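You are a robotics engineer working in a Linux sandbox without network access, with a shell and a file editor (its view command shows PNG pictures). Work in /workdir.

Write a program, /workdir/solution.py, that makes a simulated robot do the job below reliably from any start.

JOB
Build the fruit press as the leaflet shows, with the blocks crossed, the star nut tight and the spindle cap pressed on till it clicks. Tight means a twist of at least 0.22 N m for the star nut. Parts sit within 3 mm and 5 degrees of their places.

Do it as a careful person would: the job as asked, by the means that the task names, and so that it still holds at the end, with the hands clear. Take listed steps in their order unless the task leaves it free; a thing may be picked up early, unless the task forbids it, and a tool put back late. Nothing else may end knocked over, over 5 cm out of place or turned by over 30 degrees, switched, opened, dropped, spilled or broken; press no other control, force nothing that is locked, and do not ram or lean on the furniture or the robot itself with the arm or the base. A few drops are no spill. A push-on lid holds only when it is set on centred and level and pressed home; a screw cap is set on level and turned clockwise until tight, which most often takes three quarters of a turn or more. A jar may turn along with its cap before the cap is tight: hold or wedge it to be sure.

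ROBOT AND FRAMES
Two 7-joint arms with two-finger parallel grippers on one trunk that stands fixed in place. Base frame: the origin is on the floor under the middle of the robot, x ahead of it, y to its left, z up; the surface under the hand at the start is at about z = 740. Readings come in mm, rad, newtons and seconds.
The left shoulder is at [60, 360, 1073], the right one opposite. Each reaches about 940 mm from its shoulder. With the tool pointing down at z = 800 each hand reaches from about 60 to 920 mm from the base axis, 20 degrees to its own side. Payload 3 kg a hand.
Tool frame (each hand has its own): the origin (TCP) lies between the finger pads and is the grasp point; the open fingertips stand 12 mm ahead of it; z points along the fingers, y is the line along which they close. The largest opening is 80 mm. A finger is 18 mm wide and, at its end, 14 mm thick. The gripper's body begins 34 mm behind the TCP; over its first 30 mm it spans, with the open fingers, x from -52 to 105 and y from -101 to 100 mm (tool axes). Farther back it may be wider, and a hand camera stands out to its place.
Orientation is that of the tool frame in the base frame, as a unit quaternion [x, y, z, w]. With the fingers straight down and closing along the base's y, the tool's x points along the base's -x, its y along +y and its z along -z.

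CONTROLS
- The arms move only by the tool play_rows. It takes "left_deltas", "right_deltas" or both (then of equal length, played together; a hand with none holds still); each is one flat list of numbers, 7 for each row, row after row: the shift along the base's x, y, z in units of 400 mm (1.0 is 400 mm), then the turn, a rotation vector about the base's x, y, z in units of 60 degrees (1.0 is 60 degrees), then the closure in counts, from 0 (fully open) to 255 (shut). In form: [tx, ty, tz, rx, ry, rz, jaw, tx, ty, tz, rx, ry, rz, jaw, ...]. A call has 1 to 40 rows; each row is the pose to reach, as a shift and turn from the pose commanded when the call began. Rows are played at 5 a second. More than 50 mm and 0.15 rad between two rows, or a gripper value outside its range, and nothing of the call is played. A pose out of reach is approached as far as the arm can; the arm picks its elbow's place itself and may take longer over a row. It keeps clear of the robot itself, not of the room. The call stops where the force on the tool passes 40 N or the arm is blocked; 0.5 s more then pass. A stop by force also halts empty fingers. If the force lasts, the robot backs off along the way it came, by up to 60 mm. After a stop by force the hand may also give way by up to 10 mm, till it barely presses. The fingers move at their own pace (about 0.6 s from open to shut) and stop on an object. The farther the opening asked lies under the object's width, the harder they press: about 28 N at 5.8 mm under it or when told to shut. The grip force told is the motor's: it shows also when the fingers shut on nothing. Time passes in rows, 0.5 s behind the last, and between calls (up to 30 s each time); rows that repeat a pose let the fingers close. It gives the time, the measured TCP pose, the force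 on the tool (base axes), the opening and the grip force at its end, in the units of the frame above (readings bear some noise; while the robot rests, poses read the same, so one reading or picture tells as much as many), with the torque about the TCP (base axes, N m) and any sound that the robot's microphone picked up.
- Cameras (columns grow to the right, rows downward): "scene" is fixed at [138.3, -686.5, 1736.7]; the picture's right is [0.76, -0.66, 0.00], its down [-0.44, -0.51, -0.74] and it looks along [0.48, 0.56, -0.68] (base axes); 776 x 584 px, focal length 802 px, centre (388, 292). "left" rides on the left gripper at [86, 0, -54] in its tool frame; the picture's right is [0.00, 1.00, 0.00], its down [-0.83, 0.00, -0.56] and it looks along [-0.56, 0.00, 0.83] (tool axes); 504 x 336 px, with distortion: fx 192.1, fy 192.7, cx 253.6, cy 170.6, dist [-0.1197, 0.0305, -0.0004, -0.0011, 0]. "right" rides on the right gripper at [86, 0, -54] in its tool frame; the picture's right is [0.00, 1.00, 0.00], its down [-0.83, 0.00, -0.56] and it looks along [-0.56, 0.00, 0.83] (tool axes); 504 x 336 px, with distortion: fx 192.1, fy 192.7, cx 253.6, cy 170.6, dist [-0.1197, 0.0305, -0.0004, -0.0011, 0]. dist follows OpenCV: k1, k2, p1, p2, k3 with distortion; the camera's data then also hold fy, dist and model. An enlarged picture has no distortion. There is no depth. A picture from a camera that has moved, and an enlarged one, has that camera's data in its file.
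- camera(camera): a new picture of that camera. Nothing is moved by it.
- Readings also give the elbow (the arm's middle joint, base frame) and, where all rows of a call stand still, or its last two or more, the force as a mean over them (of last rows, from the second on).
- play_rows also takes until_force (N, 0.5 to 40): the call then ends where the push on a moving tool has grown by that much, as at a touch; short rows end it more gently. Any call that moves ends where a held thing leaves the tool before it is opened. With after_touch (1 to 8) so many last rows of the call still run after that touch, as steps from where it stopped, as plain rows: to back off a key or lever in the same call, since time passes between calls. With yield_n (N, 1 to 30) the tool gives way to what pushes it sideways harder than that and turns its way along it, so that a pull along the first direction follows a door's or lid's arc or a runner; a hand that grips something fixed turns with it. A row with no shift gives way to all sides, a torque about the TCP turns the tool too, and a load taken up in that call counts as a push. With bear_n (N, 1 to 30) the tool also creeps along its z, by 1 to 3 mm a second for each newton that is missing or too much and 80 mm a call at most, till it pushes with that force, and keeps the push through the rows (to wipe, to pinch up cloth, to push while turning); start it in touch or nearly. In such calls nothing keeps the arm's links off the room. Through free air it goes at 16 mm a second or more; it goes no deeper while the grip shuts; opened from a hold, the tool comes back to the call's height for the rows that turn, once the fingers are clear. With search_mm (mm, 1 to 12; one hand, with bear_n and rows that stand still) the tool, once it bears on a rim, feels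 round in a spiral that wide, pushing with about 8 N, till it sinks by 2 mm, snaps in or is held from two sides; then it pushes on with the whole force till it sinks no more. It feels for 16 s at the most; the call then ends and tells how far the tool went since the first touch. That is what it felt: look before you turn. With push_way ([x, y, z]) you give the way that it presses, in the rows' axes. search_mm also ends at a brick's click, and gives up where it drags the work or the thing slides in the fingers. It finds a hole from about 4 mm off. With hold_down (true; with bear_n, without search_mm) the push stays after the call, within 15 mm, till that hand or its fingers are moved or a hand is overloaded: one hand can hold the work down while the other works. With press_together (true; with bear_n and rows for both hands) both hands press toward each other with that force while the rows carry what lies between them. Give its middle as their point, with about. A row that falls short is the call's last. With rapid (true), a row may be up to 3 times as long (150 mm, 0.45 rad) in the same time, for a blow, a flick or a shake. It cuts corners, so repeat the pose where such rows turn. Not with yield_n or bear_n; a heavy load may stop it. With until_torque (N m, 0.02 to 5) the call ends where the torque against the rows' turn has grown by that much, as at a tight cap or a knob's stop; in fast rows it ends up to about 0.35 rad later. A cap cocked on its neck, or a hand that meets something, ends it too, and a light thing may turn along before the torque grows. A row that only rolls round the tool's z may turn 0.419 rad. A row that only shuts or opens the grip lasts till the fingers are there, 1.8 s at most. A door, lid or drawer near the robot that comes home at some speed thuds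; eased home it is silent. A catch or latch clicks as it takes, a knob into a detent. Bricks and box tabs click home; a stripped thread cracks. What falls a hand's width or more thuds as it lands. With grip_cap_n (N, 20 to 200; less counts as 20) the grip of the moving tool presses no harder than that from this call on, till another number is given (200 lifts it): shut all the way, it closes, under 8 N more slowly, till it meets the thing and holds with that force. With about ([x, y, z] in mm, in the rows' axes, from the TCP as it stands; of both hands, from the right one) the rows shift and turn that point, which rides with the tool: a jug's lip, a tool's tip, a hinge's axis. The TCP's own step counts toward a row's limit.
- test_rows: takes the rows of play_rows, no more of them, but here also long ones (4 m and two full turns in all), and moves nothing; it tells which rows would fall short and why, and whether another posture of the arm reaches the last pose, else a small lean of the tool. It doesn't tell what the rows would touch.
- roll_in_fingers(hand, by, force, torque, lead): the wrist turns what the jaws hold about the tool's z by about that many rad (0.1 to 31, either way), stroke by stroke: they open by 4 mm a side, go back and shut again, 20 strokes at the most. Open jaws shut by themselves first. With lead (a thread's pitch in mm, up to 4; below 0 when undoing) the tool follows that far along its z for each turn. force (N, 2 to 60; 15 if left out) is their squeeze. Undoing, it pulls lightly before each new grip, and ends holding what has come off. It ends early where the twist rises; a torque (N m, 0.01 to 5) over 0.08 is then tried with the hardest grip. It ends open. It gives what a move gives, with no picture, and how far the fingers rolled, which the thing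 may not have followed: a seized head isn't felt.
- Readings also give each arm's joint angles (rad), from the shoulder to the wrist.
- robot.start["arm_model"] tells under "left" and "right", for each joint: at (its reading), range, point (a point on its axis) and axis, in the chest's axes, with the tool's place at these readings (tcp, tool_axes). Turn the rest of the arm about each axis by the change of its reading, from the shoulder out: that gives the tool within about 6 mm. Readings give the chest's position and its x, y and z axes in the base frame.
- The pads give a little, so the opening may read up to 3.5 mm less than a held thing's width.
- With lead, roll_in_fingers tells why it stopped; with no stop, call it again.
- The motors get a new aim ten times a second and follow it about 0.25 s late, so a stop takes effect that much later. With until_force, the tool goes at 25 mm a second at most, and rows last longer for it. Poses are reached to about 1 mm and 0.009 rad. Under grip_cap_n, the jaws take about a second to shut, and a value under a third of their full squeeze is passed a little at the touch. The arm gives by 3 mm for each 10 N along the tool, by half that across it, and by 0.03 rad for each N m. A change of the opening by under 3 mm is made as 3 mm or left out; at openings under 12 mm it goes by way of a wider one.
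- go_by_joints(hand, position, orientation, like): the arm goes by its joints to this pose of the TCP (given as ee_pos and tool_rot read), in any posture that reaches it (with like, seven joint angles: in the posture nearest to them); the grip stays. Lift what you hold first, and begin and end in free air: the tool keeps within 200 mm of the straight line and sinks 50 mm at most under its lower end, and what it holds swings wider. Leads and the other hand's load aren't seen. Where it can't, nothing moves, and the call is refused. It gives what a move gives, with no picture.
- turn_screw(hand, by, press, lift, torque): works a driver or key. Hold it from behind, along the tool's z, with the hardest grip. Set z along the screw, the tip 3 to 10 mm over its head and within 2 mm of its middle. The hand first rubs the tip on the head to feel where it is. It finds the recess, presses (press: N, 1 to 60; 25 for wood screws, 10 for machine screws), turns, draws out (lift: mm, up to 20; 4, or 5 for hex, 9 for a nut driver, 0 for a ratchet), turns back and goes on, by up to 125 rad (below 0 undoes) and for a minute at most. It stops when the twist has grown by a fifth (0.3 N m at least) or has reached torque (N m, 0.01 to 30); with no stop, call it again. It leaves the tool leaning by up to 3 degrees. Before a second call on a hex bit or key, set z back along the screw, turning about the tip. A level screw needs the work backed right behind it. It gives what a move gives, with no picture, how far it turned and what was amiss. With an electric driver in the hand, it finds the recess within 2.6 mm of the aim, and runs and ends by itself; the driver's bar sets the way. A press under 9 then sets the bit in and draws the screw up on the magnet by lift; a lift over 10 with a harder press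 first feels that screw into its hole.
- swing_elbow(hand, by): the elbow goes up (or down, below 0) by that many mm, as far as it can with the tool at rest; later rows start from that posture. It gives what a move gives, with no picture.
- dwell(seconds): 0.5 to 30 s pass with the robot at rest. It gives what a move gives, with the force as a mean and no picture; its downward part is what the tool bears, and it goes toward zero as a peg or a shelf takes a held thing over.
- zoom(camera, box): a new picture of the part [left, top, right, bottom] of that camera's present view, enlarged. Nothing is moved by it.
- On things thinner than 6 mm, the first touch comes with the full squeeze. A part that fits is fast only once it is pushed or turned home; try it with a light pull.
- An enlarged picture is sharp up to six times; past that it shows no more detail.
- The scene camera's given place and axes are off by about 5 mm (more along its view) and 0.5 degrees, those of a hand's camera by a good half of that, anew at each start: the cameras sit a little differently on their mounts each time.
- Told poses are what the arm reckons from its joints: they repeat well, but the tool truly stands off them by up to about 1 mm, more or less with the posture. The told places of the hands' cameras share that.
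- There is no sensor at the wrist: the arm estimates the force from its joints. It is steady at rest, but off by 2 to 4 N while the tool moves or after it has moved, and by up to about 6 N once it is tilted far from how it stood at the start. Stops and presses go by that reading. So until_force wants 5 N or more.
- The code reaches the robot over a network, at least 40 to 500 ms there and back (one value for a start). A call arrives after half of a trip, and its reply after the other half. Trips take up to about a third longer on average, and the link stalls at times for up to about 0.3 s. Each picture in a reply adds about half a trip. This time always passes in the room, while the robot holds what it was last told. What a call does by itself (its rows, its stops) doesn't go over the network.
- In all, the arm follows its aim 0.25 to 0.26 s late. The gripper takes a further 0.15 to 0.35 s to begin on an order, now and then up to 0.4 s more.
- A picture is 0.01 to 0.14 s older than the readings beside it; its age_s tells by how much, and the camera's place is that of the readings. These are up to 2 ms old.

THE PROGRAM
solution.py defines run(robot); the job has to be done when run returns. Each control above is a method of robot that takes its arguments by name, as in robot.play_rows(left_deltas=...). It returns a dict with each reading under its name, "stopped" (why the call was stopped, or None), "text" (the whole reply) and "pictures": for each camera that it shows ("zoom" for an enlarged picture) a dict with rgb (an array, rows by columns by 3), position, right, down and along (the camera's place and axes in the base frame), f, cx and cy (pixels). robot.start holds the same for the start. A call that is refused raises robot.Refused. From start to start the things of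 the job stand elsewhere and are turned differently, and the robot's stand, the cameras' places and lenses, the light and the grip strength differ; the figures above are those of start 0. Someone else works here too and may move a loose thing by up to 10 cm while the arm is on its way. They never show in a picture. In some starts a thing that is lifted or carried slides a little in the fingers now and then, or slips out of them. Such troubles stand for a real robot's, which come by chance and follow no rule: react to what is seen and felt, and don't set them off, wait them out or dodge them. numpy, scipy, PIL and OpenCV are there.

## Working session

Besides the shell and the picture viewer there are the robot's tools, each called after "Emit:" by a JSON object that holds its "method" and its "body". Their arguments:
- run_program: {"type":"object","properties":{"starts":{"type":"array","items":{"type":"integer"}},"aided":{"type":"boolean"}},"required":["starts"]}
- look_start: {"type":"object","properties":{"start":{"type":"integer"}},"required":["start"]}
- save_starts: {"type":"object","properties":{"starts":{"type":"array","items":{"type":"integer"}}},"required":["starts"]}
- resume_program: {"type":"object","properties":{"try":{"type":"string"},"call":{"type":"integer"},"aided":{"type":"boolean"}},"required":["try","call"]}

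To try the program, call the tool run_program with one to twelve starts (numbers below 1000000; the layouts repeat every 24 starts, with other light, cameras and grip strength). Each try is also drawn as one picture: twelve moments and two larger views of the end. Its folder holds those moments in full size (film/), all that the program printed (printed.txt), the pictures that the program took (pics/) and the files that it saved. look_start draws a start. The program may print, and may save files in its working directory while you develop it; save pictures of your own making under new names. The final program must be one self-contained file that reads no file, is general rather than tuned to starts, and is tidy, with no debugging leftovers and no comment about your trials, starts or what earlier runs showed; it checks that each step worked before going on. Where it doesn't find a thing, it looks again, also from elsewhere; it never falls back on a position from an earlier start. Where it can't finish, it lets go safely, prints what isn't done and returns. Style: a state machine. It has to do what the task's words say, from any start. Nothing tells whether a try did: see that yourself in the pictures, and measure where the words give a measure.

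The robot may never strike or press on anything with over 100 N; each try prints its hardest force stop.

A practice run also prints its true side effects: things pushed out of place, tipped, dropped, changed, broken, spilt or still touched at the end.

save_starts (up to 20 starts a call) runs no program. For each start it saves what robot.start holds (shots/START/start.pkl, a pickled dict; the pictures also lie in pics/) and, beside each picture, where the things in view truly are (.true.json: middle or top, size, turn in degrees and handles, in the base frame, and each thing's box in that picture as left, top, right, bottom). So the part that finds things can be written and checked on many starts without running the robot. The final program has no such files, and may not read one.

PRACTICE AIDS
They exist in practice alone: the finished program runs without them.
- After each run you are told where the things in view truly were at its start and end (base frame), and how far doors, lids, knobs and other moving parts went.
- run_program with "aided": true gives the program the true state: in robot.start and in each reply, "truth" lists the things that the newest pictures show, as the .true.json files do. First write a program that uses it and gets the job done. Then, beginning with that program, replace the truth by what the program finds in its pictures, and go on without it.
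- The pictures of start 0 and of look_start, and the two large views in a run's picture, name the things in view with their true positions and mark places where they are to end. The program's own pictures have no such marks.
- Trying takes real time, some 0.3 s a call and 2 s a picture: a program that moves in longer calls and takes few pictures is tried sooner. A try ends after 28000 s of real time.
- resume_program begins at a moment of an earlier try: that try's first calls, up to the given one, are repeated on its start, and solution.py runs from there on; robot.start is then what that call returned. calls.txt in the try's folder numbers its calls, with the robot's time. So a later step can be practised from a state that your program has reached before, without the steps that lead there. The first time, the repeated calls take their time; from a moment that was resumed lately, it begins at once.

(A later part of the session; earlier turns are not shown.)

View /workdir/dev/m.png

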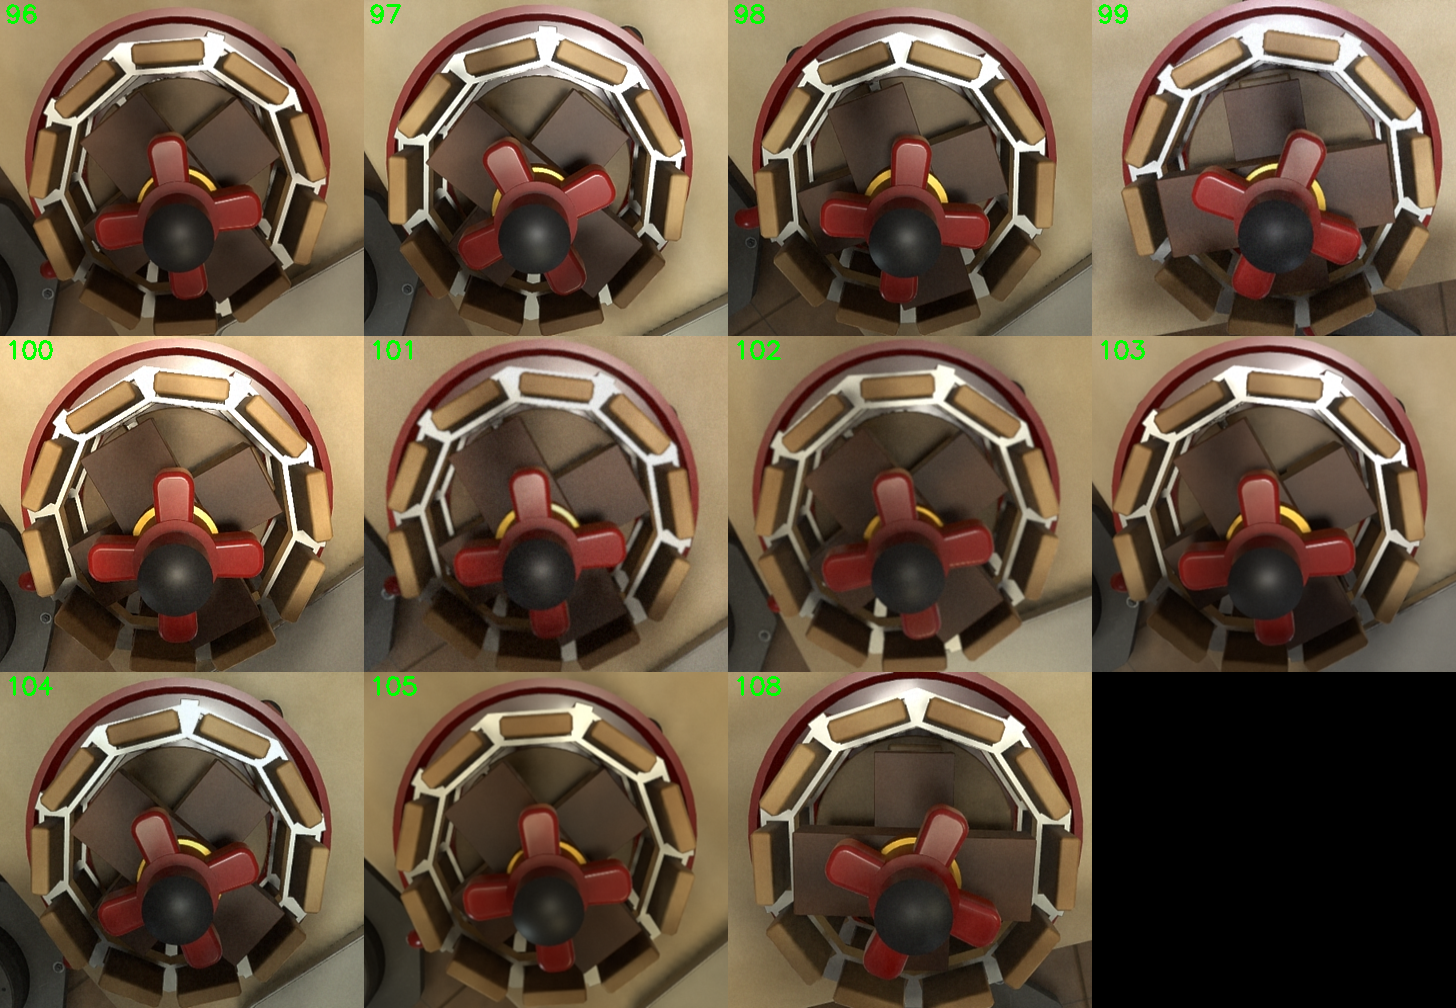

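```bash
cd /workdir; R=041; . dev/f.sh; cat dev/f.sh; grep -n "^== \|!!" runs/041_start116/log.txt | awk -F'#' '{print}' | tail -70 | cut -c1-220; cat src/g_plan.py
```

```text
R=${R:-026}
g () { awk -v a=$2 -v b=$3 '{if(match($0,/#[0-9]+/)){n=substr($0,RSTART+1,RLENGTH-1)+0} if(n>=a&&n<=b)print}' runs/${R}_start$1/log.txt | cut -c1-${4:-190}; }
h () { g $1 $2 $3 400 | grep -v -E "fit #[0-9]+ frame|== (CHOOSE|RECOVER)" | sed 's/ E\[[^]]*\]//; s/ T\[[^]]*\]//; s/{.until_force.: \([0-9]*\)}/U\1/' | cut -c1-${4:-135}; }
f () { g $1 $2 $3 400 | grep -v -E "fit #|EXTRA|SEAT" | sed 's/ T\[[^]]*\]//; s/{.until_force.: \([0-9]*\)}/U\1/' | cut -c1-${4:-150}; }
1096:== CHOOSE #700 t1530 cpu287
1097:== PICK #700 t1530 cpu287 star nut left grip 2 (741.4 525.6 742.0|0.0 -0.0 -40.6) -> (0.0 -0.0 167.0|0.0 0.0 0.0) cost 0.0
1108:== INSERT #710 t1560 cpu297
1123:== VERIFY #719 t1578 cpu298
1129:== CHOOSE #722 t1580 cpu298
1130:== TIGHTEN #722 t1580 cpu298
1146:== CHOOSE #734 t1608 cpu299
1147:== TIGHTEN #734 t1608 cpu299
1163:== CHOOSE #747 t1637 cpu299
1164:== TIGHTEN #747 t1637 cpu299
1180:== CHOOSE #760 t1666 cpu300
1181:== TIGHTEN #760 t1666 cpu300
1197:== CHOOSE #773 t1695 cpu301
1198:== TIGHTEN #773 t1695 cpu301
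1214:== CHOOSE #786 t1725 cpu301
1215:== TIGHTEN #786 t1725 cpu301
1232:== CHOOSE #799 t1754 cpu302
1233:== TIGHTEN #799 t1754 cpu302
1250:== CHOOSE #813 t1804 cpu302
1251:== TIGHTEN #813 t1804 cpu302
1271:== CHOOSE #830 t1860 cpu303
1272:== TIGHTEN #830 t1860 cpu303
1297:== CHOOSE #852 t1900 cpu303
1298:== PICK #852 t1900 cpu304 spindle cap left grip 3 (901.2 364.4 742.0|-0.0 -0.0 180.0) -> (0.0 0.0 178.0|-0.0 0.0 -30.0) cost 0.9
1306:!! pick: the spindle cap lies otherwise than it seemed
1307:== RECOVER #857 t1911 cpu307
1309:== CHOOSE #858 t1918 cpu308
1310:== PICK #858 t1918 cpu316 spindle cap left grip 7 (899.1 363.1 759.0|-0.0 180.0 0.0) -> (660.0 380.0 768.5|-115.7 137.9 -0.0) cost 4.0
1322:== SET_DOWN #868 t1945 cpu320
1324:!! set_down: the left arm stopped on its way: stopped in row 2 (left hand): the held thing left the tool; the commanded pose is now the measured one
1325:== RECOVER #869 t1946 cpu320
1328:== SURVEY #871 t1951 cpu320
1337:== CHOOSE #882 t1969 cpu321
1338:== EXAMINE #882 t1969 cpu322
1353:== CHOOSE #893 t1990 cpu341
1354:!! no hand can bring a spindle cap to its place
1355:== SURVEY #893 t1990 cpu341
1372:== CHOOSE #914 t2048 cpu343
1373:== EXAMINE #914 t2048 cpu343
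1387:== CHOOSE #922 t2062 cpu363
1388:!! no hand can bring a spindle cap to its place
1389:== SURVEY #922 t2062 cpu363
1406:== CHOOSE #943 t2121 cpu365
1407:== EXAMINE #943 t2121 cpu365
1420:== CHOOSE #951 t2136 cpu384
1421:!! no hand can bring a spindle cap to its place
1422:== SURVEY #951 t2136 cpu384
1434:== CHOOSE #965 t2180 cpu385
1435:== EXAMINE #965 t2180 cpu386
1451:== CHOOSE #976 t2202 cpu404
1452:!! no hand can bring a spindle cap to its place
1453:== SURVEY #976 t2202 cpu404
1470:== CHOOSE #997 t2259 cpu406
1471:== EXAMINE #997 t2259 cpu406
1485:== CHOOSE #1005 t2274 cpu419
1486:!! no hand can bring a spindle cap to its place
1487:== SURVEY #1005 t2274 cpu420
1504:== CHOOSE #1026 t2327 cpu421
1505:== EXAMINE #1026 t2327 cpu421
1517:== CHOOSE #1034 t2342 cpu441
1518:!! no hand can bring a spindle cap to its place
1519:== SURVEY #1034 t2342 cpu441
1536:== CHOOSE #1055 t2400 cpu443
1537:== EXAMINE #1055 t2400 cpu443
1551:== CHOOSE #1063 t2415 cpu462
1552:!! no hand can bring a spindle cap to its place
1553:== SURVEY #1063 t2415 cpu463
1570:== CHOOSE #1084 t2473 cpu464
1571:== LEAVE #1084 t2473 cpu464
1578:!! Not done: 1 x spindle cap not in place; the cap has not clicked
# ---------------------------------------------------------------------------------------------
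# Planning

HOVER = 60.0
ELBOW_ROOM = 150.0      # round the frame's axis, where no small part should lie
SMALL = (WASHER, NUT, CAP)
DRAGS = lattice(span(240, 10), span(240, 10))[:, :3]      # the shifts that a drag may pass through; the middle one is none
DRAG_LINKS = KDTree(DRAGS).sparse_distance_matrix(KDTree(DRAGS), 15).tocsr()
UNDERSIDE = FRAME_KIND.skin[FRAME_KIND.skin[:, 2] < 52] + (0, 0, 3)


@dataclass
class Hold:
    """A way to have a hand on a thing at some place."""
    cost: float
    arm: Arm
    grip: Grip
    pose: np.ndarray        # the twin of the thing's pose that the grip refers to


@dataclass
class Job:
    """One thing to be carried to one place."""
    thing: Thing
    arm: Arm
    grip: Grip
    start: np.ndarray       # the twin of the thing's pose that the grip refers to
    target: np.ndarray      # the thing's pose at the end; in the frame's axes if it is built in
    step: Step = None
    cost: float = 0.0
    tries: int = 0
    gaugings: int = 0
    path: np.ndarray = None     # the shifts by which it gets there, if it is dragged

    @classmethod
    def joining(cls, thing, take, leave, step=None, axes=np.eye(4)):
        return cls(thing, take.arm, take.grip, take.pose, inv(axes) @ leave.pose, step, take.cost + leave.cost + take.grip.cost)


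def cheapest(options):
    return min((option for option in options if option and option.cost < np.inf),
               key=lambda option: option.cost, default=None)


def hold_at(arm, grip, twins, relief, low=0.0, high=HOVER):
    """The easiest of the twins for this grip, with the hand between these two lifts."""
    tools, best = np.array(twins) @ grip.tool, None
    costs = np.maximum(*(arm.strain(shift(z=lift) @ tools) for lift in (low, high))) + 0.02 * abs(arm.posture(tools)[1] + PI / 2)
    for index in np.argsort(costs):
        if costs[index] < (best.cost if best else np.inf):
            points = np.vstack([apply(twins[index], grip.skin), arm.forearm(tools[index])]) + (0, 0, low)
            best = cheapest([best, Hold(costs[index] + relief.crowding(points), arm, grip, twins[index])])
    return best


def swept(start, goal):
    """Points that the frame's underside passes through when it is drawn from one pose to the other."""
    return np.vstack([apply(start, UNDERSIDE) + share * place_of(goal - start) * (1, 1, 0) for share in np.linspace(0.1, 1, 10)])


class Planner:
    """Chooses hands, grips and places."""

    def __init__(self, bench, arms):
        self.bench, self.arms = bench, arms

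    def holds(self, twins, relief, grips, low=0.0, high=HOVER, shunned=()):
        found = []
        for grip in grips:
            fresh = [twin for twin in twins if all(apart(twin @ grip.tool, tool)[1] > 0.2 for tool in shunned)]
            found += [hold_at(arm, grip, fresh, relief, low, high) for arm in self.arms if fresh]
        return sorted(filter(None, found), key=lambda hold: hold.cost + hold.grip.cost)

    def takes(self, thing, grips=None):
        twins, relief = thing.kind.likenesses(thing.pose), self.bench.relief(without=thing)
        return self.holds(twins, relief, grips or thing.kind.grips, shunned=thing.shunned)

    def seatings(self, step, frame, relief, grips=None):
        grips = grips or [grip for grip in step.kind.grips if grip.builds]
        return self.holds(step.kind.twins(frame @ step.seat), relief, grips, step.slide, step.entry - step.seat[2, 3] + 25)

    def next_job(self):
        """Builds in a part of the first open step, or else sets one where that can be done."""
        bench, relief, steps = self.bench, self.bench.relief(), self.bench.next_steps()
        seatings = {step: self.seatings(step, bench.frame.pose, relief) for step in steps}
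        takes = {thing: self.takes(thing) for thing in bench.loose if thing.kind is steps[0].kind}
        job = cheapest(Job.joining(thing, take, leave, step, bench.frame.pose)
                       for step in seatings for leave in seatings[step] for thing in takes for take in takes[thing]
                       if take.arm is leave.arm and take.grip is leave.grip)
        if job is None or job.cost > 4.5:
            aside = cheapest(self.set_aside(thing, takes[thing], sum(seatings.values(), [])) for thing in takes)
            job = aside if aside and (job is None or aside.cost + 3 < job.cost) else job
        return job or cheapest(self.toward_raising(thing) for thing in takes if any(seatings.values()))

    def toward_raising(self, thing):
        """A job that turns a toppled thing over, or shifts it into the open, so that it can be set upright."""
        kind = thing.kind
        if not kind.toppled or thing.pose[2, 2] > 0.8:
            return None
        turning = [Hold(0.0, arm, grip, None) for arm in self.arms for grip in kind.grips]
        raising = [hold for hold in turning if abs(hold.grip.tool[2, 1]) < 0.1]
        return (self.set_aside(thing, self.takes(thing), raising, lies=kind.toppled)
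                or self.set_aside(thing, self.takes(thing, kind.shifting_grips), turning, lies=kind.toppled))

    def reseat(self, job, grip):
        """Chooses the seat anew for a part that is held in that grip. Tells whether there is one."""
        frame, relief = self.bench.frame.pose, self.bench.relief(without=job.thing)
        best = cheapest(Job.joining(job.thing, leave, leave, step, frame) for step in self.bench.next_steps()
                        for leave in self.seatings(step, frame, relief, [grip]) if leave.arm is job.arm)
        if best:
            job.step, job.target = best.step, best.target
        return best is not None

    def spare_place(self, job):
        """Where the held thing can be put down on bare surface, or None."""
        relief, kind = self.bench.relief(without=job.thing), job.thing.kind
        places = [twin for spot, lie in self.bare_places(kind, kind.lies, relief, [self.bench.frame.pose])
                  if norm(place_of(spot - job.target)[:2]) > 50 for twin in kind.likenesses(spot @ lie.pose)]
        hold = hold_at(job.arm, job.grip, places, relief, 3) if places else None
        return hold and hold.pose

    def wrench_hold(self, nut):
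        """The hold on the star nut that allows the longest stroke."""
        holds = [Hold(arm.strain(tool) - arm.clockwise_room(tool), arm, WRENCH, twin)
                 for arm in self.arms for twin in NUT.twins(nut.pose) for tool in [twin @ WRENCH.tool]
                 if arm.strain(shift(z=30) @ tool) < 1]
        if not holds:
            raise Trouble("no hand can turn the star nut")
        return cheapest(holds)

    def bare_places(self, kind, lies, relief, frames):
        """Turned spots and lies that give a part bare surface under and round it, away from these poses of the frame."""
        bench = self.bench
        spots = COARSE.points(TABLE + 2)[::10, ::10][bench.room[::10, ::10] > 22]
        spots[:, 2] = np.maximum(relief.height(spots), spots[:, 2])
        x, y, z = (spots - place_of(bench.rack.pose)).T
        for spot in spots[(x < 30) & (y > np.maximum(x + 80, 0) - 690) & (y < 220) & (z < 2)]:
            for lie in lies if all(norm((spot - place_of(frame))[:2]) > 170 for frame in frames) else ():
                for yaw in np.arange(0, lie.period or 0.1, rad(30)):
                    foot = at_height(apply(upright(spot, yaw) @ lie.pose, kind.skin)[:, :2], spot[2] + 1)
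                    if bench.room[COARSE.cells(foot)].min() > 8 and foot[:, 0].min() > bench.front and relief.overlap(foot, 12) < 0:
                        yield upright(spot, yaw), lie

    def set_aside(self, thing, takes, sequels, frame=None, lies=None):
        """A job that leaves the thing where a hold like one of the sequels can take it, also once the frame has that pose."""
        if not takes or not sequels:
            return None
        frames = [self.bench.frame.pose] + ([] if frame is None else [frame])
        kind, best = thing.kind, None
        relief = self.bench.relief(without=thing, besides=[Thing(FRAME_KIND, frames[-1])])
        later = {(hold.arm, hold.grip): hold.cost + hold.grip.cost for hold in sequels[::-1]}
        lies = lies or [kind.lies[0], *(lie for lie in kind.lies if lie.slant)]
        for spot, lie in self.bare_places(kind, lies, relief, frames):
            room = self.bench.room[COARSE.cells(apply(spot @ lie.pose, kind.skin))].min()
            detour = norm(place_of(spot) - thing.middle) / 1000 + 10 / max(room, 8)
            tipped = kind.likenesses(spot @ pose((0, 0, 6 * abs(lie.slant)), (0, lie.slant, 0)) @ lie.pose)
            job = cheapest(leave and Job.joining(thing, take, leave) for take in takes[:4]
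                           for leave in [hold_at(take.arm, take.grip, tipped, relief)])
            if job and (best is None or job.cost + detour + min(later.values()) < best.cost):
                job.cost += detour + min((cost + again.cost for (arm, grip), cost in later.items()
                                          if (again := hold_at(arm, grip, kind.likenesses(spot @ lie.pose), relief))), default=np.inf)
                best = cheapest([best, job])
        return best

    def dragging_job(self, thing):
        """A job that draws a low thing, which no hand can take where it lies, over the surface to where one can."""
        kind, relief, grips = thing.kind, self.bench.relief(without=thing), thing.kind.grips + thing.kind.shifting_grips
        if np.ptp(apply(thing.pose, kind.skin)[:, 2]) > 50 or self.takes(thing, grips):
            return None
        tolls, touches, routes, best = self.sliding_tolls(thing, relief), self.touches(thing, relief), [], None
        for touch in touches:
            tool = shift(z=-TOUCH_GAP) @ touch.pose @ touch.grip.tool
            tools = np.tile(tool, (len(DRAGS), 1, 1))
            tools[:, :3, 3] += DRAGS
            hands = np.vstack([apply(tool, hand_skin(0))[::3], touch.arm.forearm(tool)[::2]]) + DRAGS[:, None]
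            extra = touch.arm.strain(tools) / 100 + sum(toll * (relief.height(hands, margin) > hands[..., 2]).any(1)
                                                       for margin, toll in ((6, 0.05), (1, 1e3)))
            routes.append(dijkstra(DRAG_LINKS.multiply(np.minimum(tolls + extra, 1e3)), indices=len(DRAGS) // 2,
                                   return_predecessors=True))
        costs = np.array([touch.cost + route[0] for touch, route in zip(touches, routes)] or [tolls + np.inf])
        for node in sorted(np.flatnonzero(~(DRAGS % 30).any(1)), key=costs.min(0).item):
            choice, goal = costs[:, node].argmin(), shift(*DRAGS[node]) @ thing.pose
            if costs[choice, node] > (best.cost if best else 100):
                break
            for take in self.holds(kind.likenesses(goal), relief, grips)[:1]:
                touch, nodes = touches[choice], [node]
                while nodes[0] != len(DRAGS) // 2:
                    nodes.insert(0, routes[choice][1][nodes[0]])
                grip, cost = Grip(inv(thing.pose) @ touch.pose @ touch.grip.tool, 0, 0), costs[choice, node] + take.cost
                best = cheapest([best, Job(thing, touch.arm, grip, thing.pose, goal, cost=cost + take.grip.cost, path=DRAGS[nodes])])
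        return best

    def sliding_tolls(self, thing, relief):
        """What a mm of way costs at each of the drag's shifts; more where the thing meets edges that nothing known explains."""
        bench, points = self.bench, apply(thing.pose, thing.kind.skin)
        feet = at_height((0.85 * points + 0.15 * thing.middle)[::4, :2], points[:, 2].min() + 6) + DRAGS[:, None]
        blocked = (relief.height(feet) > feet[..., 2]).mean(1)
        strange = (bench.room[COARSE.cells(feet)] == 0) & (bench.relief().height(feet, 12) <= TABLE)
        passable = (blocked <= blocked[len(DRAGS) // 2]) & (feet[..., 0].min(1) > bench.front + 8)
        return np.where(passable, 0.01 + 0.3 * strange.mean(1) + blocked, np.inf)

    def touches(self, thing, relief):
        """The ways to have shut fingertips over the middle or an end of the thing's top."""
        points = apply(thing.pose, thing.kind.skin)
        top = points[points[:, 2] > points[:, 2].max() - 3]
        spot = np.append(top[:, :2].mean(0), top[:, 2].max())
        end = max(top - spot, key=norm) * (0.7, 0.7, 0)
        return [Hold(hold.cost + hold.grip.cost + norm(aside) / 30, hold.arm, hold.grip, hold.pose)
                for aside in (0 * end, end, -end) for yaw in np.arange(16) * PI / 8
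                for hold in self.holds([upright(spot + aside, yaw)], relief, TOUCHES, -TOUCH_GAP, shunned=thing.shunned)]

    def frame_place(self):
        """Where the frame should be drawn to for the hands to reach all of it, and to have room beside it."""
        bench, here = self.bench, self.bench.frame.pose
        moves = lattice(-np.arange(0, 221, 10), span(42, 7))[:, :3]
        moves = moves[abs(moves[:, 1]) <= -0.6 * moves[:, 0]]
        places = np.array([shift(*move) @ here for move in moves])
        small = [thing for thing in bench.loose if thing.kind in SMALL]
        relief = Relief([thing for thing in bench.things(without=bench.frame) if thing not in small])
        tracks = apply(here, at_height(FEET, 0)) + np.linspace(0, 1, 12)[:, None, None, None] * moves[:, None]
        room = bench.room[COARSE.cells(tracks)]
        for thing, reach in [(bench.frame, 112), *((thing, 60) for thing in small)]:
            room[norm((tracks - place_of(thing.pose))[..., :2], axis=-1) < reach] = 30
        room = room.min((0, 2))
        slant = wrap(np.arctan2(moves[:, 1], moves[:, 0]) - yaw_of(here), FRAME_KIND.period)
        costs = norm(moves, axis=1) / 400 * (1 + 3 * abs(slant)) - np.minimum(room, 30) / 30
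        costs += [relief.crowding(swept(here, place)) for place in places]
        costs[(room < 16) | (tracks[-1, ..., 0].min(1) < bench.front + 10)] = np.inf
        costs[~moves.any(1)] = -1.5
        for kind in (HALF_PLATE, STAVE, BLOCK):
            grip, parts = kind.grips[0], [thing.pose for thing in bench.loose if thing.kind is kind]
            if not parts:
                continue
            arm = min(self.arms, key=lambda arm: norm(place_of(np.mean(parts, axis=0)) - arm.shoulder))
            hands = np.vstack([apply(min(kind.twins(part), key=lambda twin: arm.posture(twin @ grip.tool)[0]), grip.skin)
                               for part in parts])
            gaps = KDTree(hands[hands[:, 2] < TABLE + 150, :2]).query(place_of(places)[:, :2])[0]
            costs += np.maximum(0, 80 - gaps) / 3
            for step in STEPS:
                if step.kind is kind and step not in bench.built:
                    tools = np.array([places @ twin @ grip.tool for twin in kind.twins(step.seat)])
                    strains = np.maximum(*(arm.strain(shift(8, 0, lift) @ tools) for lift in (0, 75))).min(0)
                    costs += 0.3 * np.minimum(strains, 5) ** 2
        places = places[np.argsort(costs)[:min(30, np.isfinite(costs).sum()) or 1]]
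        return next((place for place in places if self.leaves_in_reach(place, small)), places[0])

    def leaves_in_reach(self, frame, things):
        """Whether those of the things that needn't make way can still be taken once the press is built at that pose."""
        press = [Thing(FRAME_KIND, frame), *(Thing(STAVE, frame @ step.seat) for step in STEPS if step.kind is STAVE)]
        relief = Relief([self.bench.rack, *press])
        return all(self.holds(thing.kind.twins(thing.pose), relief, thing.kind.grips) for thing in things
                   if norm((thing.middle - place_of(frame))[:2]) > ELBOW_ROOM)

    def arranging_job(self, goal):
        """Clears the frame's way of small parts, then draws the frame to the goal; None once it is there."""
        bench, frame = self.bench, self.bench.frame
        way = place_of(goal - frame.pose) * (1, 1, 0)
        if way[0] > -15:
            return None
        for thing in bench.loose:
            if thing.kind in SMALL and (norm((thing.middle - place_of(goal))[:2]) <= ELBOW_ROOM
                                        or Relief([thing]).overlap(swept(frame.pose, goal), 12) > 0):
                step = next(step for step in STEPS if step.kind is thing.kind)
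                job = self.set_aside(thing, self.takes(thing), self.seatings(step, goal, Relief([])), goal)
                if job:
                    return job
        near, far = Relief([thing for thing in bench.things() if thing is not frame]), bench.relief(without=frame)
        jobs = []
        for twin in FRAME_KIND.twins(frame.pose):
            slant = abs(wrap(yaw_of(twin) - np.arctan2(way[1], way[0])))
            for take in self.holds([twin], near, FRAME_KIND.grips) if slant < rad(40) else ():
                leave = hold_at(take.arm, take.grip, [shift(*way) @ twin], far)
                if leave:
                    grip = Grip(inv(frame.pose) @ twin @ take.grip.tool, take.grip.width, take.grip.slack)
                    cost = take.cost + leave.cost + 4 * slant
                    jobs.append(Job(frame, take.arm, grip, frame.pose, shift(*way) @ frame.pose, cost=cost))
        return cheapest(jobs)
```

```bash
cd /workdir; R=041; . dev/f.sh; g 116 852 925 200 | grep -v "fit #[0-9]* frame" | head -80; cd dev; export OMP_NUM_THREADS=1 OPENBLAS_NUM_THREADS=1; time python p6.py 041_start116 922 v
```

```text
  #852 t1900 r rows 3  -> [641.0, 25.0, 912.8] F[0.0, -0.8, -0.5] T[0.01, 0.04, -0.07] w59.8 g0 E[ 259 -206 1281] Q[ 0.7  0.6 -0.1  1.6  0.1  0.9 -2.7]  
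== CHOOSE #852 t1900 cpu303
== PICK #852 t1900 cpu304 spindle cap left grip 3 (901.2 364.4 742.0|-0.0 -0.0 180.0) -> (0.0 0.0 178.0|-0.0 0.0 -30.0) cost 0.9
  #853 t1903 r rows 7  -> [640.7, 24.5, 1060.0] F[-1.2, -1.2, -1.2] T[0.1, -0.2, -0.14] w59.8 g0 E[ 234 -227 1315] Q[ 0.7  0.5 -0.2  1.4  0.1  1.2 -2.7]  
  #854 go_by_joints {'hand': 'right', 'position': array([ 429.69, -421.9 , 1060.15]), 'orientation': array([-0.71,  0.71,  0.  ,  0.  ]), 'like': array([-0.16,  0.4 ,  0.  ,  1.9 ,  0.  ,  0.7 , -1.73
  #855 t1908 l rows 8  -> [665.8, 392.5, 939.5] F[0.6, -0.1, 0.7] T[0.09, -0.01, 0.04] w34.6 g0 E[ 224  368 1355] Q[-0.1  0.3  0.   2.1 -0.3  0.6 -2.1]  
  #856 t1911 l rows 8  -> [901.4, 365.9, 819.0] F[1.2, 0.0, 0.7] T[0.33, -0.03, 0.28] w34.6 g0 E[ 378  401 1137] Q[-0.2  1.1  0.3  1.2 -0.5  0.4 -2.9]  
    fit #857 spindle 0.35/89 (901.2 364.5 741.8|0.0 -0.0 180.0)
    fit #857 spindle 0.93/89 (899.2 363.1 745.2|0.0 0.0 -180.0)
    fit #857 spindle 0.94/120 (899.1 363.1 759.0|-0.0 180.0 0.0)
!! pick: the spindle cap lies otherwise than it seemed
== RECOVER #857 t1911 cpu307
  #858 t1918 l rows 9  -> [901.5, 365.6, 1010.2] F[0.7, -0.6, 0.8] T[0.09, 0.01, 0.25] w34.6 g0 E[ 343  404 1230] Q[-0.3  0.8  0.4  1.2 -0.4  0.7 -3. ]  
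== CHOOSE #858 t1918 cpu308
== PICK #858 t1918 cpu316 spindle cap left grip 7 (899.1 363.1 759.0|-0.0 180.0 0.0) -> (660.0 380.0 768.5|-115.7 137.9 -0.0) cost 4.0
  #859 t1928 l rows 6  -> [899.1, 363.3, 815.4] F[1.2, 0.5, 0.6] T[0.05, 0.03, 0.28] w34.6 g0 E[ 378  402 1132] Q[-0.2  1.1  0.3  1.1 -0.5  0.5 -2.9]  
    fit #860 spindle 0.95/120 (899.2 363.1 759.2|-0.0 180.0 0.0)
    fit #860 spindle 0.96/120 (899.2 363.1 759.1|0.0 180.0 0.0)
  #861 t1935 l rows 9 {'until_force': 10} -> [899.3, 364.3, 779.0] F[1.5, -0.4, 1.1] T[0.22, 0.06, 0.24] w34.6 g0 E[ 383  400 1105] Q[-0.2  1.2  0.3  1.1 -0.5  0.5 -2.9]  
    fit #862 spindle 0.98/120 (899.3 363.2 759.8|-0.0 180.0 0.0)
  #863 t1937 l rows 2  -> [899.9, 363.6, 779.1] F[0.9, 0.6, 0.5] T[0.04, -0.07, 0.23] w34.6 g0 E[ 383  400 1104] Q[-0.2  1.2  0.3  1.  -0.5  0.5 -2.9]  
  #864 t1939 l rows 7 {'until_force': 8} -> [899.1, 363.2, 757.1] F[1.6, 0.2, 0.6] T[0.28, 0.08, 0.2] w34.6 g0 E[ 384  397 1087] Q[-0.2  1.3  0.3  1.  -0.5  0.5 -2.9]  
    fit #865 spindle 0.98/120 (899.3 363.2 759.8|-0.0 180.0 0.0)
  #866 t1941 l rows 2  -> [899.9, 364.1, 758.0] F[1.7, 0.7, 0.8] T[0.16, 0.07, 0.14] w34.6 g0 E[ 384  398 1087] Q[-0.2  1.3  0.3  1.  -0.5  0.5 -2.9]  
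  #867 t1943 l rows 3  -> [899.9, 363.9, 758.0] F[1.6, 0.7, 0.8] T[0.15, 0.07, 0.13] w21.3 g44 E[ 384  398 1087] Q[-0.2  1.3  0.3  1.  -0.5  0.5 -2.9]  
  #868 t1945 l rows 5  -> [899.7, 364.1, 783.7] F[0.9, 1.0, 0.3] T[0.06, 0.0, 0.07] w21.3 g44 E[ 382  401 1108] Q[-0.2  1.2  0.3  1.1 -0.5  0.5 -2.9]  
== SET_DOWN #868 t1945 cpu320
  #869 t1946 l rows 2  -> [900.3, 363.8, 811.7] F[1.5, 0.2, 1.1] T[0.22, 0.06, 0.06] w0.0 g34 E[ 379  399 1130] Q[-0.2  1.2  0.3  1.1 -0.4  0.5 -2.9] row 2 (left hand): the held thing left the tool; t
!! set_down: the left arm stopped on its way: stopped in row 2 (left hand): the held thing left the tool; the commanded pose is now the measured one
== RECOVER #869 t1946 cpu320
  #870 t1948 l rows 3  -> [900.3, 363.9, 811.3] F[1.3, -0.1, 1.0] T[0.2, 0.14, 0.11] w33.9 g0 E[ 379  399 1129] Q[-0.2  1.2  0.3  1.1 -0.4  0.5 -2.9]  
  #871 t1951 l rows 9  -> [900.0, 364.1, 1010.1] F[1.1, 0.7, 0.6] T[-0.02, -0.13, -0.01] w33.9 g0 E[ 347  400 1224] Q[-0.2  0.8  0.4  1.1 -0.4  0.8 -3. ]  
== SURVEY #871 t1951 cpu320
  #872 t1953 l rows 8  -> [650.1, 381.5, 1047.2] F[1.4, 0.5, 0.0] T[0.07, -0.11, 0.22] w80.1 g0 E[ 137  358 1390] Q[-0.6 -0.   0.6  2.4  0.1  0.2 -3.3]  
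  #874 t1956 l rows 8  -> [649.5, 111.5, 1047.4] F[0.7, -0.5, 0.4] T[0.38, -0.03, 0.08] w80.1 g0 E[ 185  344 1374] Q[-0.3  0.2  0.7  2.1 -0.8  0.4 -2.1]  
  #876 t1958 l rows 2  -> [649.6, 111.8, 1059.5] F[0.6, 0.4, 1.6] T[0.06, 0.04, 0.04] w80.1 g0 E[ 179  343 1377] Q[-0.3  0.1  0.8  2.1 -0.8  0.4 -2.1]  
  #877 go_by_joints {'hand': 'left', 'position': array([ 430.34,  420.64, 1059.82]), 'orientation': array([ 0.71,  0.71, -0.  ,  0.  ]), 'like': array([-0.16,  0.4 ,  0.  ,  1.9 ,  0.  ,  0.7 , -1.73]
  #878 t1963 r rows 8  -> [548.3, -275.0, 1053.2] F[-0.4, -0.8, -0.8] T[0.21, -0.08, -0.12] w79.8 g0 E[  71 -344 1399] Q[ 0.  -0.2  0.2  2.4 -0.3  0.8 -2. ]  
  #879 t1966 r rows 7  -> [649.4, -151.2, 1046.9] F[-0.2, -1.3, 0.7] T[0.3, -0.09, 0.03] w79.8 g0 E[ 164 -331 1381] Q[ 0.1  0.1  0.2  2.2 -0.6  0.3 -2.3]  
  #881 t1969 r rows 8  -> [648.8, -400.1, 1047.8] F[0.3, -0.5, -0.3] T[0.27, -0.09, 0.0] w79.8 g0 E[ 136 -364 1391] Q[-0.1 -0.   0.   2.4  0.2  0.2 -3.4]  
   found [('frame', [642, 26, 741]), ('drain plate', [642, 26, 800]), ('half plate', [642, 26, 803]), ('half plate', [642, 26, 804]), ('block', [642, 26, 852]), ('block', [642, 26, 870]), ('washer', [
== CHOOSE #882 t1969 cpu321
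== EXAMINE #882 t1969 cpu322
  #883 t1971 r rows 2  -> [648.4, -399.8, 1060.2] F[0.1, -0.5, -1.9] T[0.22, -0.15, -0.09] w79.8 g0 E[ 129 -363 1392] Q[-0.1 -0.   0.   2.4  0.1  0.2 -3.3]  
  #884 go_by_joints {'hand': 'right', 'position': array([ 429.15, -421.76, 1060.07]), 'orientation': array([-0.71,  0.71,  0.  ,  0.  ]), 'like': array([-0.16,  0.4 ,  0.  ,  1.9 ,  0.  ,  0.7 , -1.73
  #885 t1977 l rows 8  -> [675.1, 392.7, 1012.5] F[0.4, 1.4, 0.9] T[0.02, -0.22, 0.29] w80.1 g0 E[ 213  367 1362] Q[-0.   0.2  0.   1.9 -0.1  0.9 -2.4]  
  #886 t1979 l rows 7  -> [885.5, 370.1, 971.1] F[1.1, 0.4, 2.1] T[0.17, -0.03, 0.21] w80.1 g0 E[ 376  370 1154] Q[-0.1  1.1  0.1  0.7 -0.1  1.2 -3.1]  
  #888 t1982 l rows 7  -> [871.6, 399.3, 972.9] F[1.3, 0.7, -0.5] T[0.06, -0.02, 0.16] w80.1 g0 E[ 371  369 1173] Q[-0.   1.   0.   0.8 -0.1  1.2 -2.4]  
  #889 t1984 l rows 6  -> [859.7, 425.7, 970.5] F[-0.2, 0.8, -0.2] T[-0.07, -0.09, 0.15] w80.1 g0 E[ 375  371 1157] Q[-0.   1.1 -0.1  0.7 -0.1  1.4 -1.8]  
  #891 t1987 l rows 8  -> [835.5, 396.9, 971.2] F[0.6, 1.2, 0.4] T[0.21, -0.06, 0.16] w80.1 g0 E[ 375  359 1160] Q[ 0.1  1.1 -0.2  0.7  0.   1.5 -0.9]  
  #892 t1990 l rows 8  -> [824.6, 369.0, 972.5] F[0.1, -0.3, 0.8] T[0.03, -0.22, 0.16] w80.1 g0 E[ 374  354 1161] Q[ 0.1  1.  -0.2  0.7  0.2  1.6 -0.1]  
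    fit #887 spindle 0.97/65 (952.2 370.3 740.1|0.0 -0.0 0.0)
    fit #890 spindle 0.98/91 (952.1 369.8 739.9|0.0 -0.0 0.0)
    fit #893 spindle 1.00/92 (952.6 369.9 739.8|0.0 0.0 -0.0)
    fit #887 spindle 0.94/248 (952.1 370.0 740.4|-0.0 -0.0 0.1)
    fit #887 spindle 0.96/248 (952.1 370.0 740.4|-0.2 -0.2 -1.2)
   examined (952.1 370.0 740.5|-0.0 -0.0 -3.8)
== CHOOSE #893 t1990 cpu341
!! no hand can bring a spindle cap to its place
== SURVEY #893 t1990 cpu341
  #894 t2012 l rows 8  -> [764.3, 387.1, 993.3] F[0.7, -0.8, -0.2] T[0.21, -0.2, 0.23] w80.1 g0 E[ 325  333 1263] Q[ 0.2  0.7 -0.2  1.2 -0.1  1.4 -0.9]  
  #895 t2015 l rows 7  -> [714.0, 402.9, 1011.5] F[-0.3, 1.5, 0.3] T[-0.18, -0.21, 0.24] w80.1 g0 E[ 251  339 1337] Q[ 0.2  0.4 -0.2  1.7 -0.4  1.  -1.4]  
  #896 t2017 l rows 7  -> [661.9, 419.0, 1028.9] F[-0.2, 0.1, 0.3] T[-0.01, -0.12, 0.12] w80.1 g0 E[ 168  363 1381] Q[ 0.1  0.1 -0.2  2.2 -0.6  0.6 -2. ]  
  #897 t2019 l rows 7  -> [611.6, 434.0, 1047.8] F[1.8, -0.2, 1.7] T[0.1, 0.09, 0.08] w80.1 g0 E[ 105  379 1396] Q[ 0.2 -0.1 -0.4  2.5  0.2  0.2 -3.4]  
  #899 t2022 l rows 8  -> [611.7, 164.7, 1046.7] F[1.3, 0.6, 1.0] T[0.11, -0.05, 0.05] w80.1 g0 E[ 130  335 1391] Q[ 0.1 -0.   0.2  2.4 -0.6  0.3 -2.3]  
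  #901 t2024 l rows 2  -> [611.2, 164.1, 1059.9] F[1.8, 0.6, 0.9] T[0.24, 0.1, 0.15] w80.1 g0 E[ 122  336 1393] Q[ 0.1 -0.1  0.2  2.4 -0.6  0.3 -2.3]  
  #902 go_by_joints {'hand': 'left', 'position': array([ 430.42,  420.71, 1060.02]), 'orientation': array([ 0.71,  0.71, -0.  ,  0.  ]), 'like': array([-0.16,  0.4 ,  0.  ,  1.9 ,  0.  ,  0.7 , -1.73]
  #903 t2029 r rows 8  -> [526.9, -247.6, 1052.6] F[-0.1, -1.2, -0.8] T[0.18, -0.21, -0.16] w79.8 g0 E[  55 -340 1399] Q[ 0.1 -0.3  0.2  2.5 -0.3  0.8 -1.9]  
  #904 t2031 r rows 7  -> [609.8, -97.3, 1047.2] F[-0.1, -1.0, 0.1] T[0.19, -0.18, -0.01] w79.8 g0 E[ 149 -323 1385] Q[ 0.1  0.   0.3  2.2 -0.7  0.4 -2.1]  
  #906 t2035 r rows 8  -> [609.9, -347.6, 1047.5] F[0.4, -0.5, -0.9] T[0.1, -0.09, -0.12] w79.8 g0 E[ 101 -363 1397] Q[ 0.1 -0.1 -0.1  2.5 -0.1  0.2 -3. ]  
  #908 t2037 r rows 2  -> [610.2, -348.1, 1060.2] F[0.5, -0.8, -1.3] T[0.37, -0.09, -0.16] w79.8 g0 E[  93 -364 1398] Q[ 0.1 -0.2 -0.1  2.5 -0.1  0.2 -3. ]  
  #909 go_by_joints {'hand': 'right', 'position': array([ 428.84, -420.77, 1059.88]), 'orientation': array([-0.71,  0.71,  0.  ,  0.  ]), 'like': array([-0.16,  0.4 ,  0.  ,  1.9 ,  0.  ,  0.7 , -1.73
  #910 t2042 l rows 8  -> [598.3, 428.0, 1052.9] F[-0.2, 1.0, 1.3] T[-0.04, 0.04, 0.07] w80.1 g0 E[ 109  365 1396] Q[-0.1 -0.1 -0.   2.3 -0.3  0.7 -2.3]  
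  #911 t2045 l rows 7  -> [741.3, 434.3, 1047.5] F[0.5, 0.4, 2.2] T[0.06, 0.09, -0.06] w80.1 g0 E[ 212  384 1361] Q[-0.2  0.2  0.1  2.1  0.1  0.3 -3.4]  
  #913 t2048 l rows 8  -> [741.3, 163.9, 1046.8] F[0.8, 0.3, 1.1] T[0.09, 0.12, 0.05] w80.1 g0 E[ 226  311 1350] Q[ 0.3  0.3 -0.   1.9 -0.4  0.4 -2.5]  
   found [('frame', [642, 26, 741]), ('drain plate', [642, 26, 800]), ('half plate', [642, 26, 803]), ('half plate', [642, 26, 804]), ('block', [642, 26, 852]), ('block', [642, 26, 870]), ('washer', [
== CHOOSE #914 t2048 cpu343
== EXAMINE #914 t2048 cpu343
  #915 t2052 l rows 8  -> [885.1, 369.7, 972.0] F[1.1, 0.6, 0.4] T[0.11, -0.04, 0.14] w80.1 g0 E[ 377  368 1149] Q[-0.   1.1  0.1  0.7 -0.1  1.3 -3.1]  
  #917 t2055 l rows 7  -> [872.2, 399.4, 972.8] F[0.8, -0.5, 0.4] T[0.37, -0.09, 0.26] w80.1 g0 E[ 372  366 1170] Q[-0.   1.  -0.1  0.8 -0.1  1.3 -2.4]  
frame (642.0 25.8 740.7 y-92.7) rack (783.1 338.3 750.0 y-0.2) [('spindle cap', '(951.7 369.9 741.1 y0.6)')]
seatings [('l', 2, 0.3), ('r', 2, 0.3), ('r', 3, 0.3), ('l', 3, 0.3), ('l', 4, 0.3), ('l', 1, 0.3), ('r', 4, 0.3), ('r', 1, 0.3), ('r', 5, 1.0), ('l', 5, 1.2)]
thing (951.7 369.9 741.1 y0.6) axis [-0. -0.  1.] in rack (168.5 32.1 -8.9 y0.8) shunned 0
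takes []
spots 184
next None 0.2s
drag None 0.3s
real	0m1.614s
user	0m1.404s
sys	0m0.173s
```

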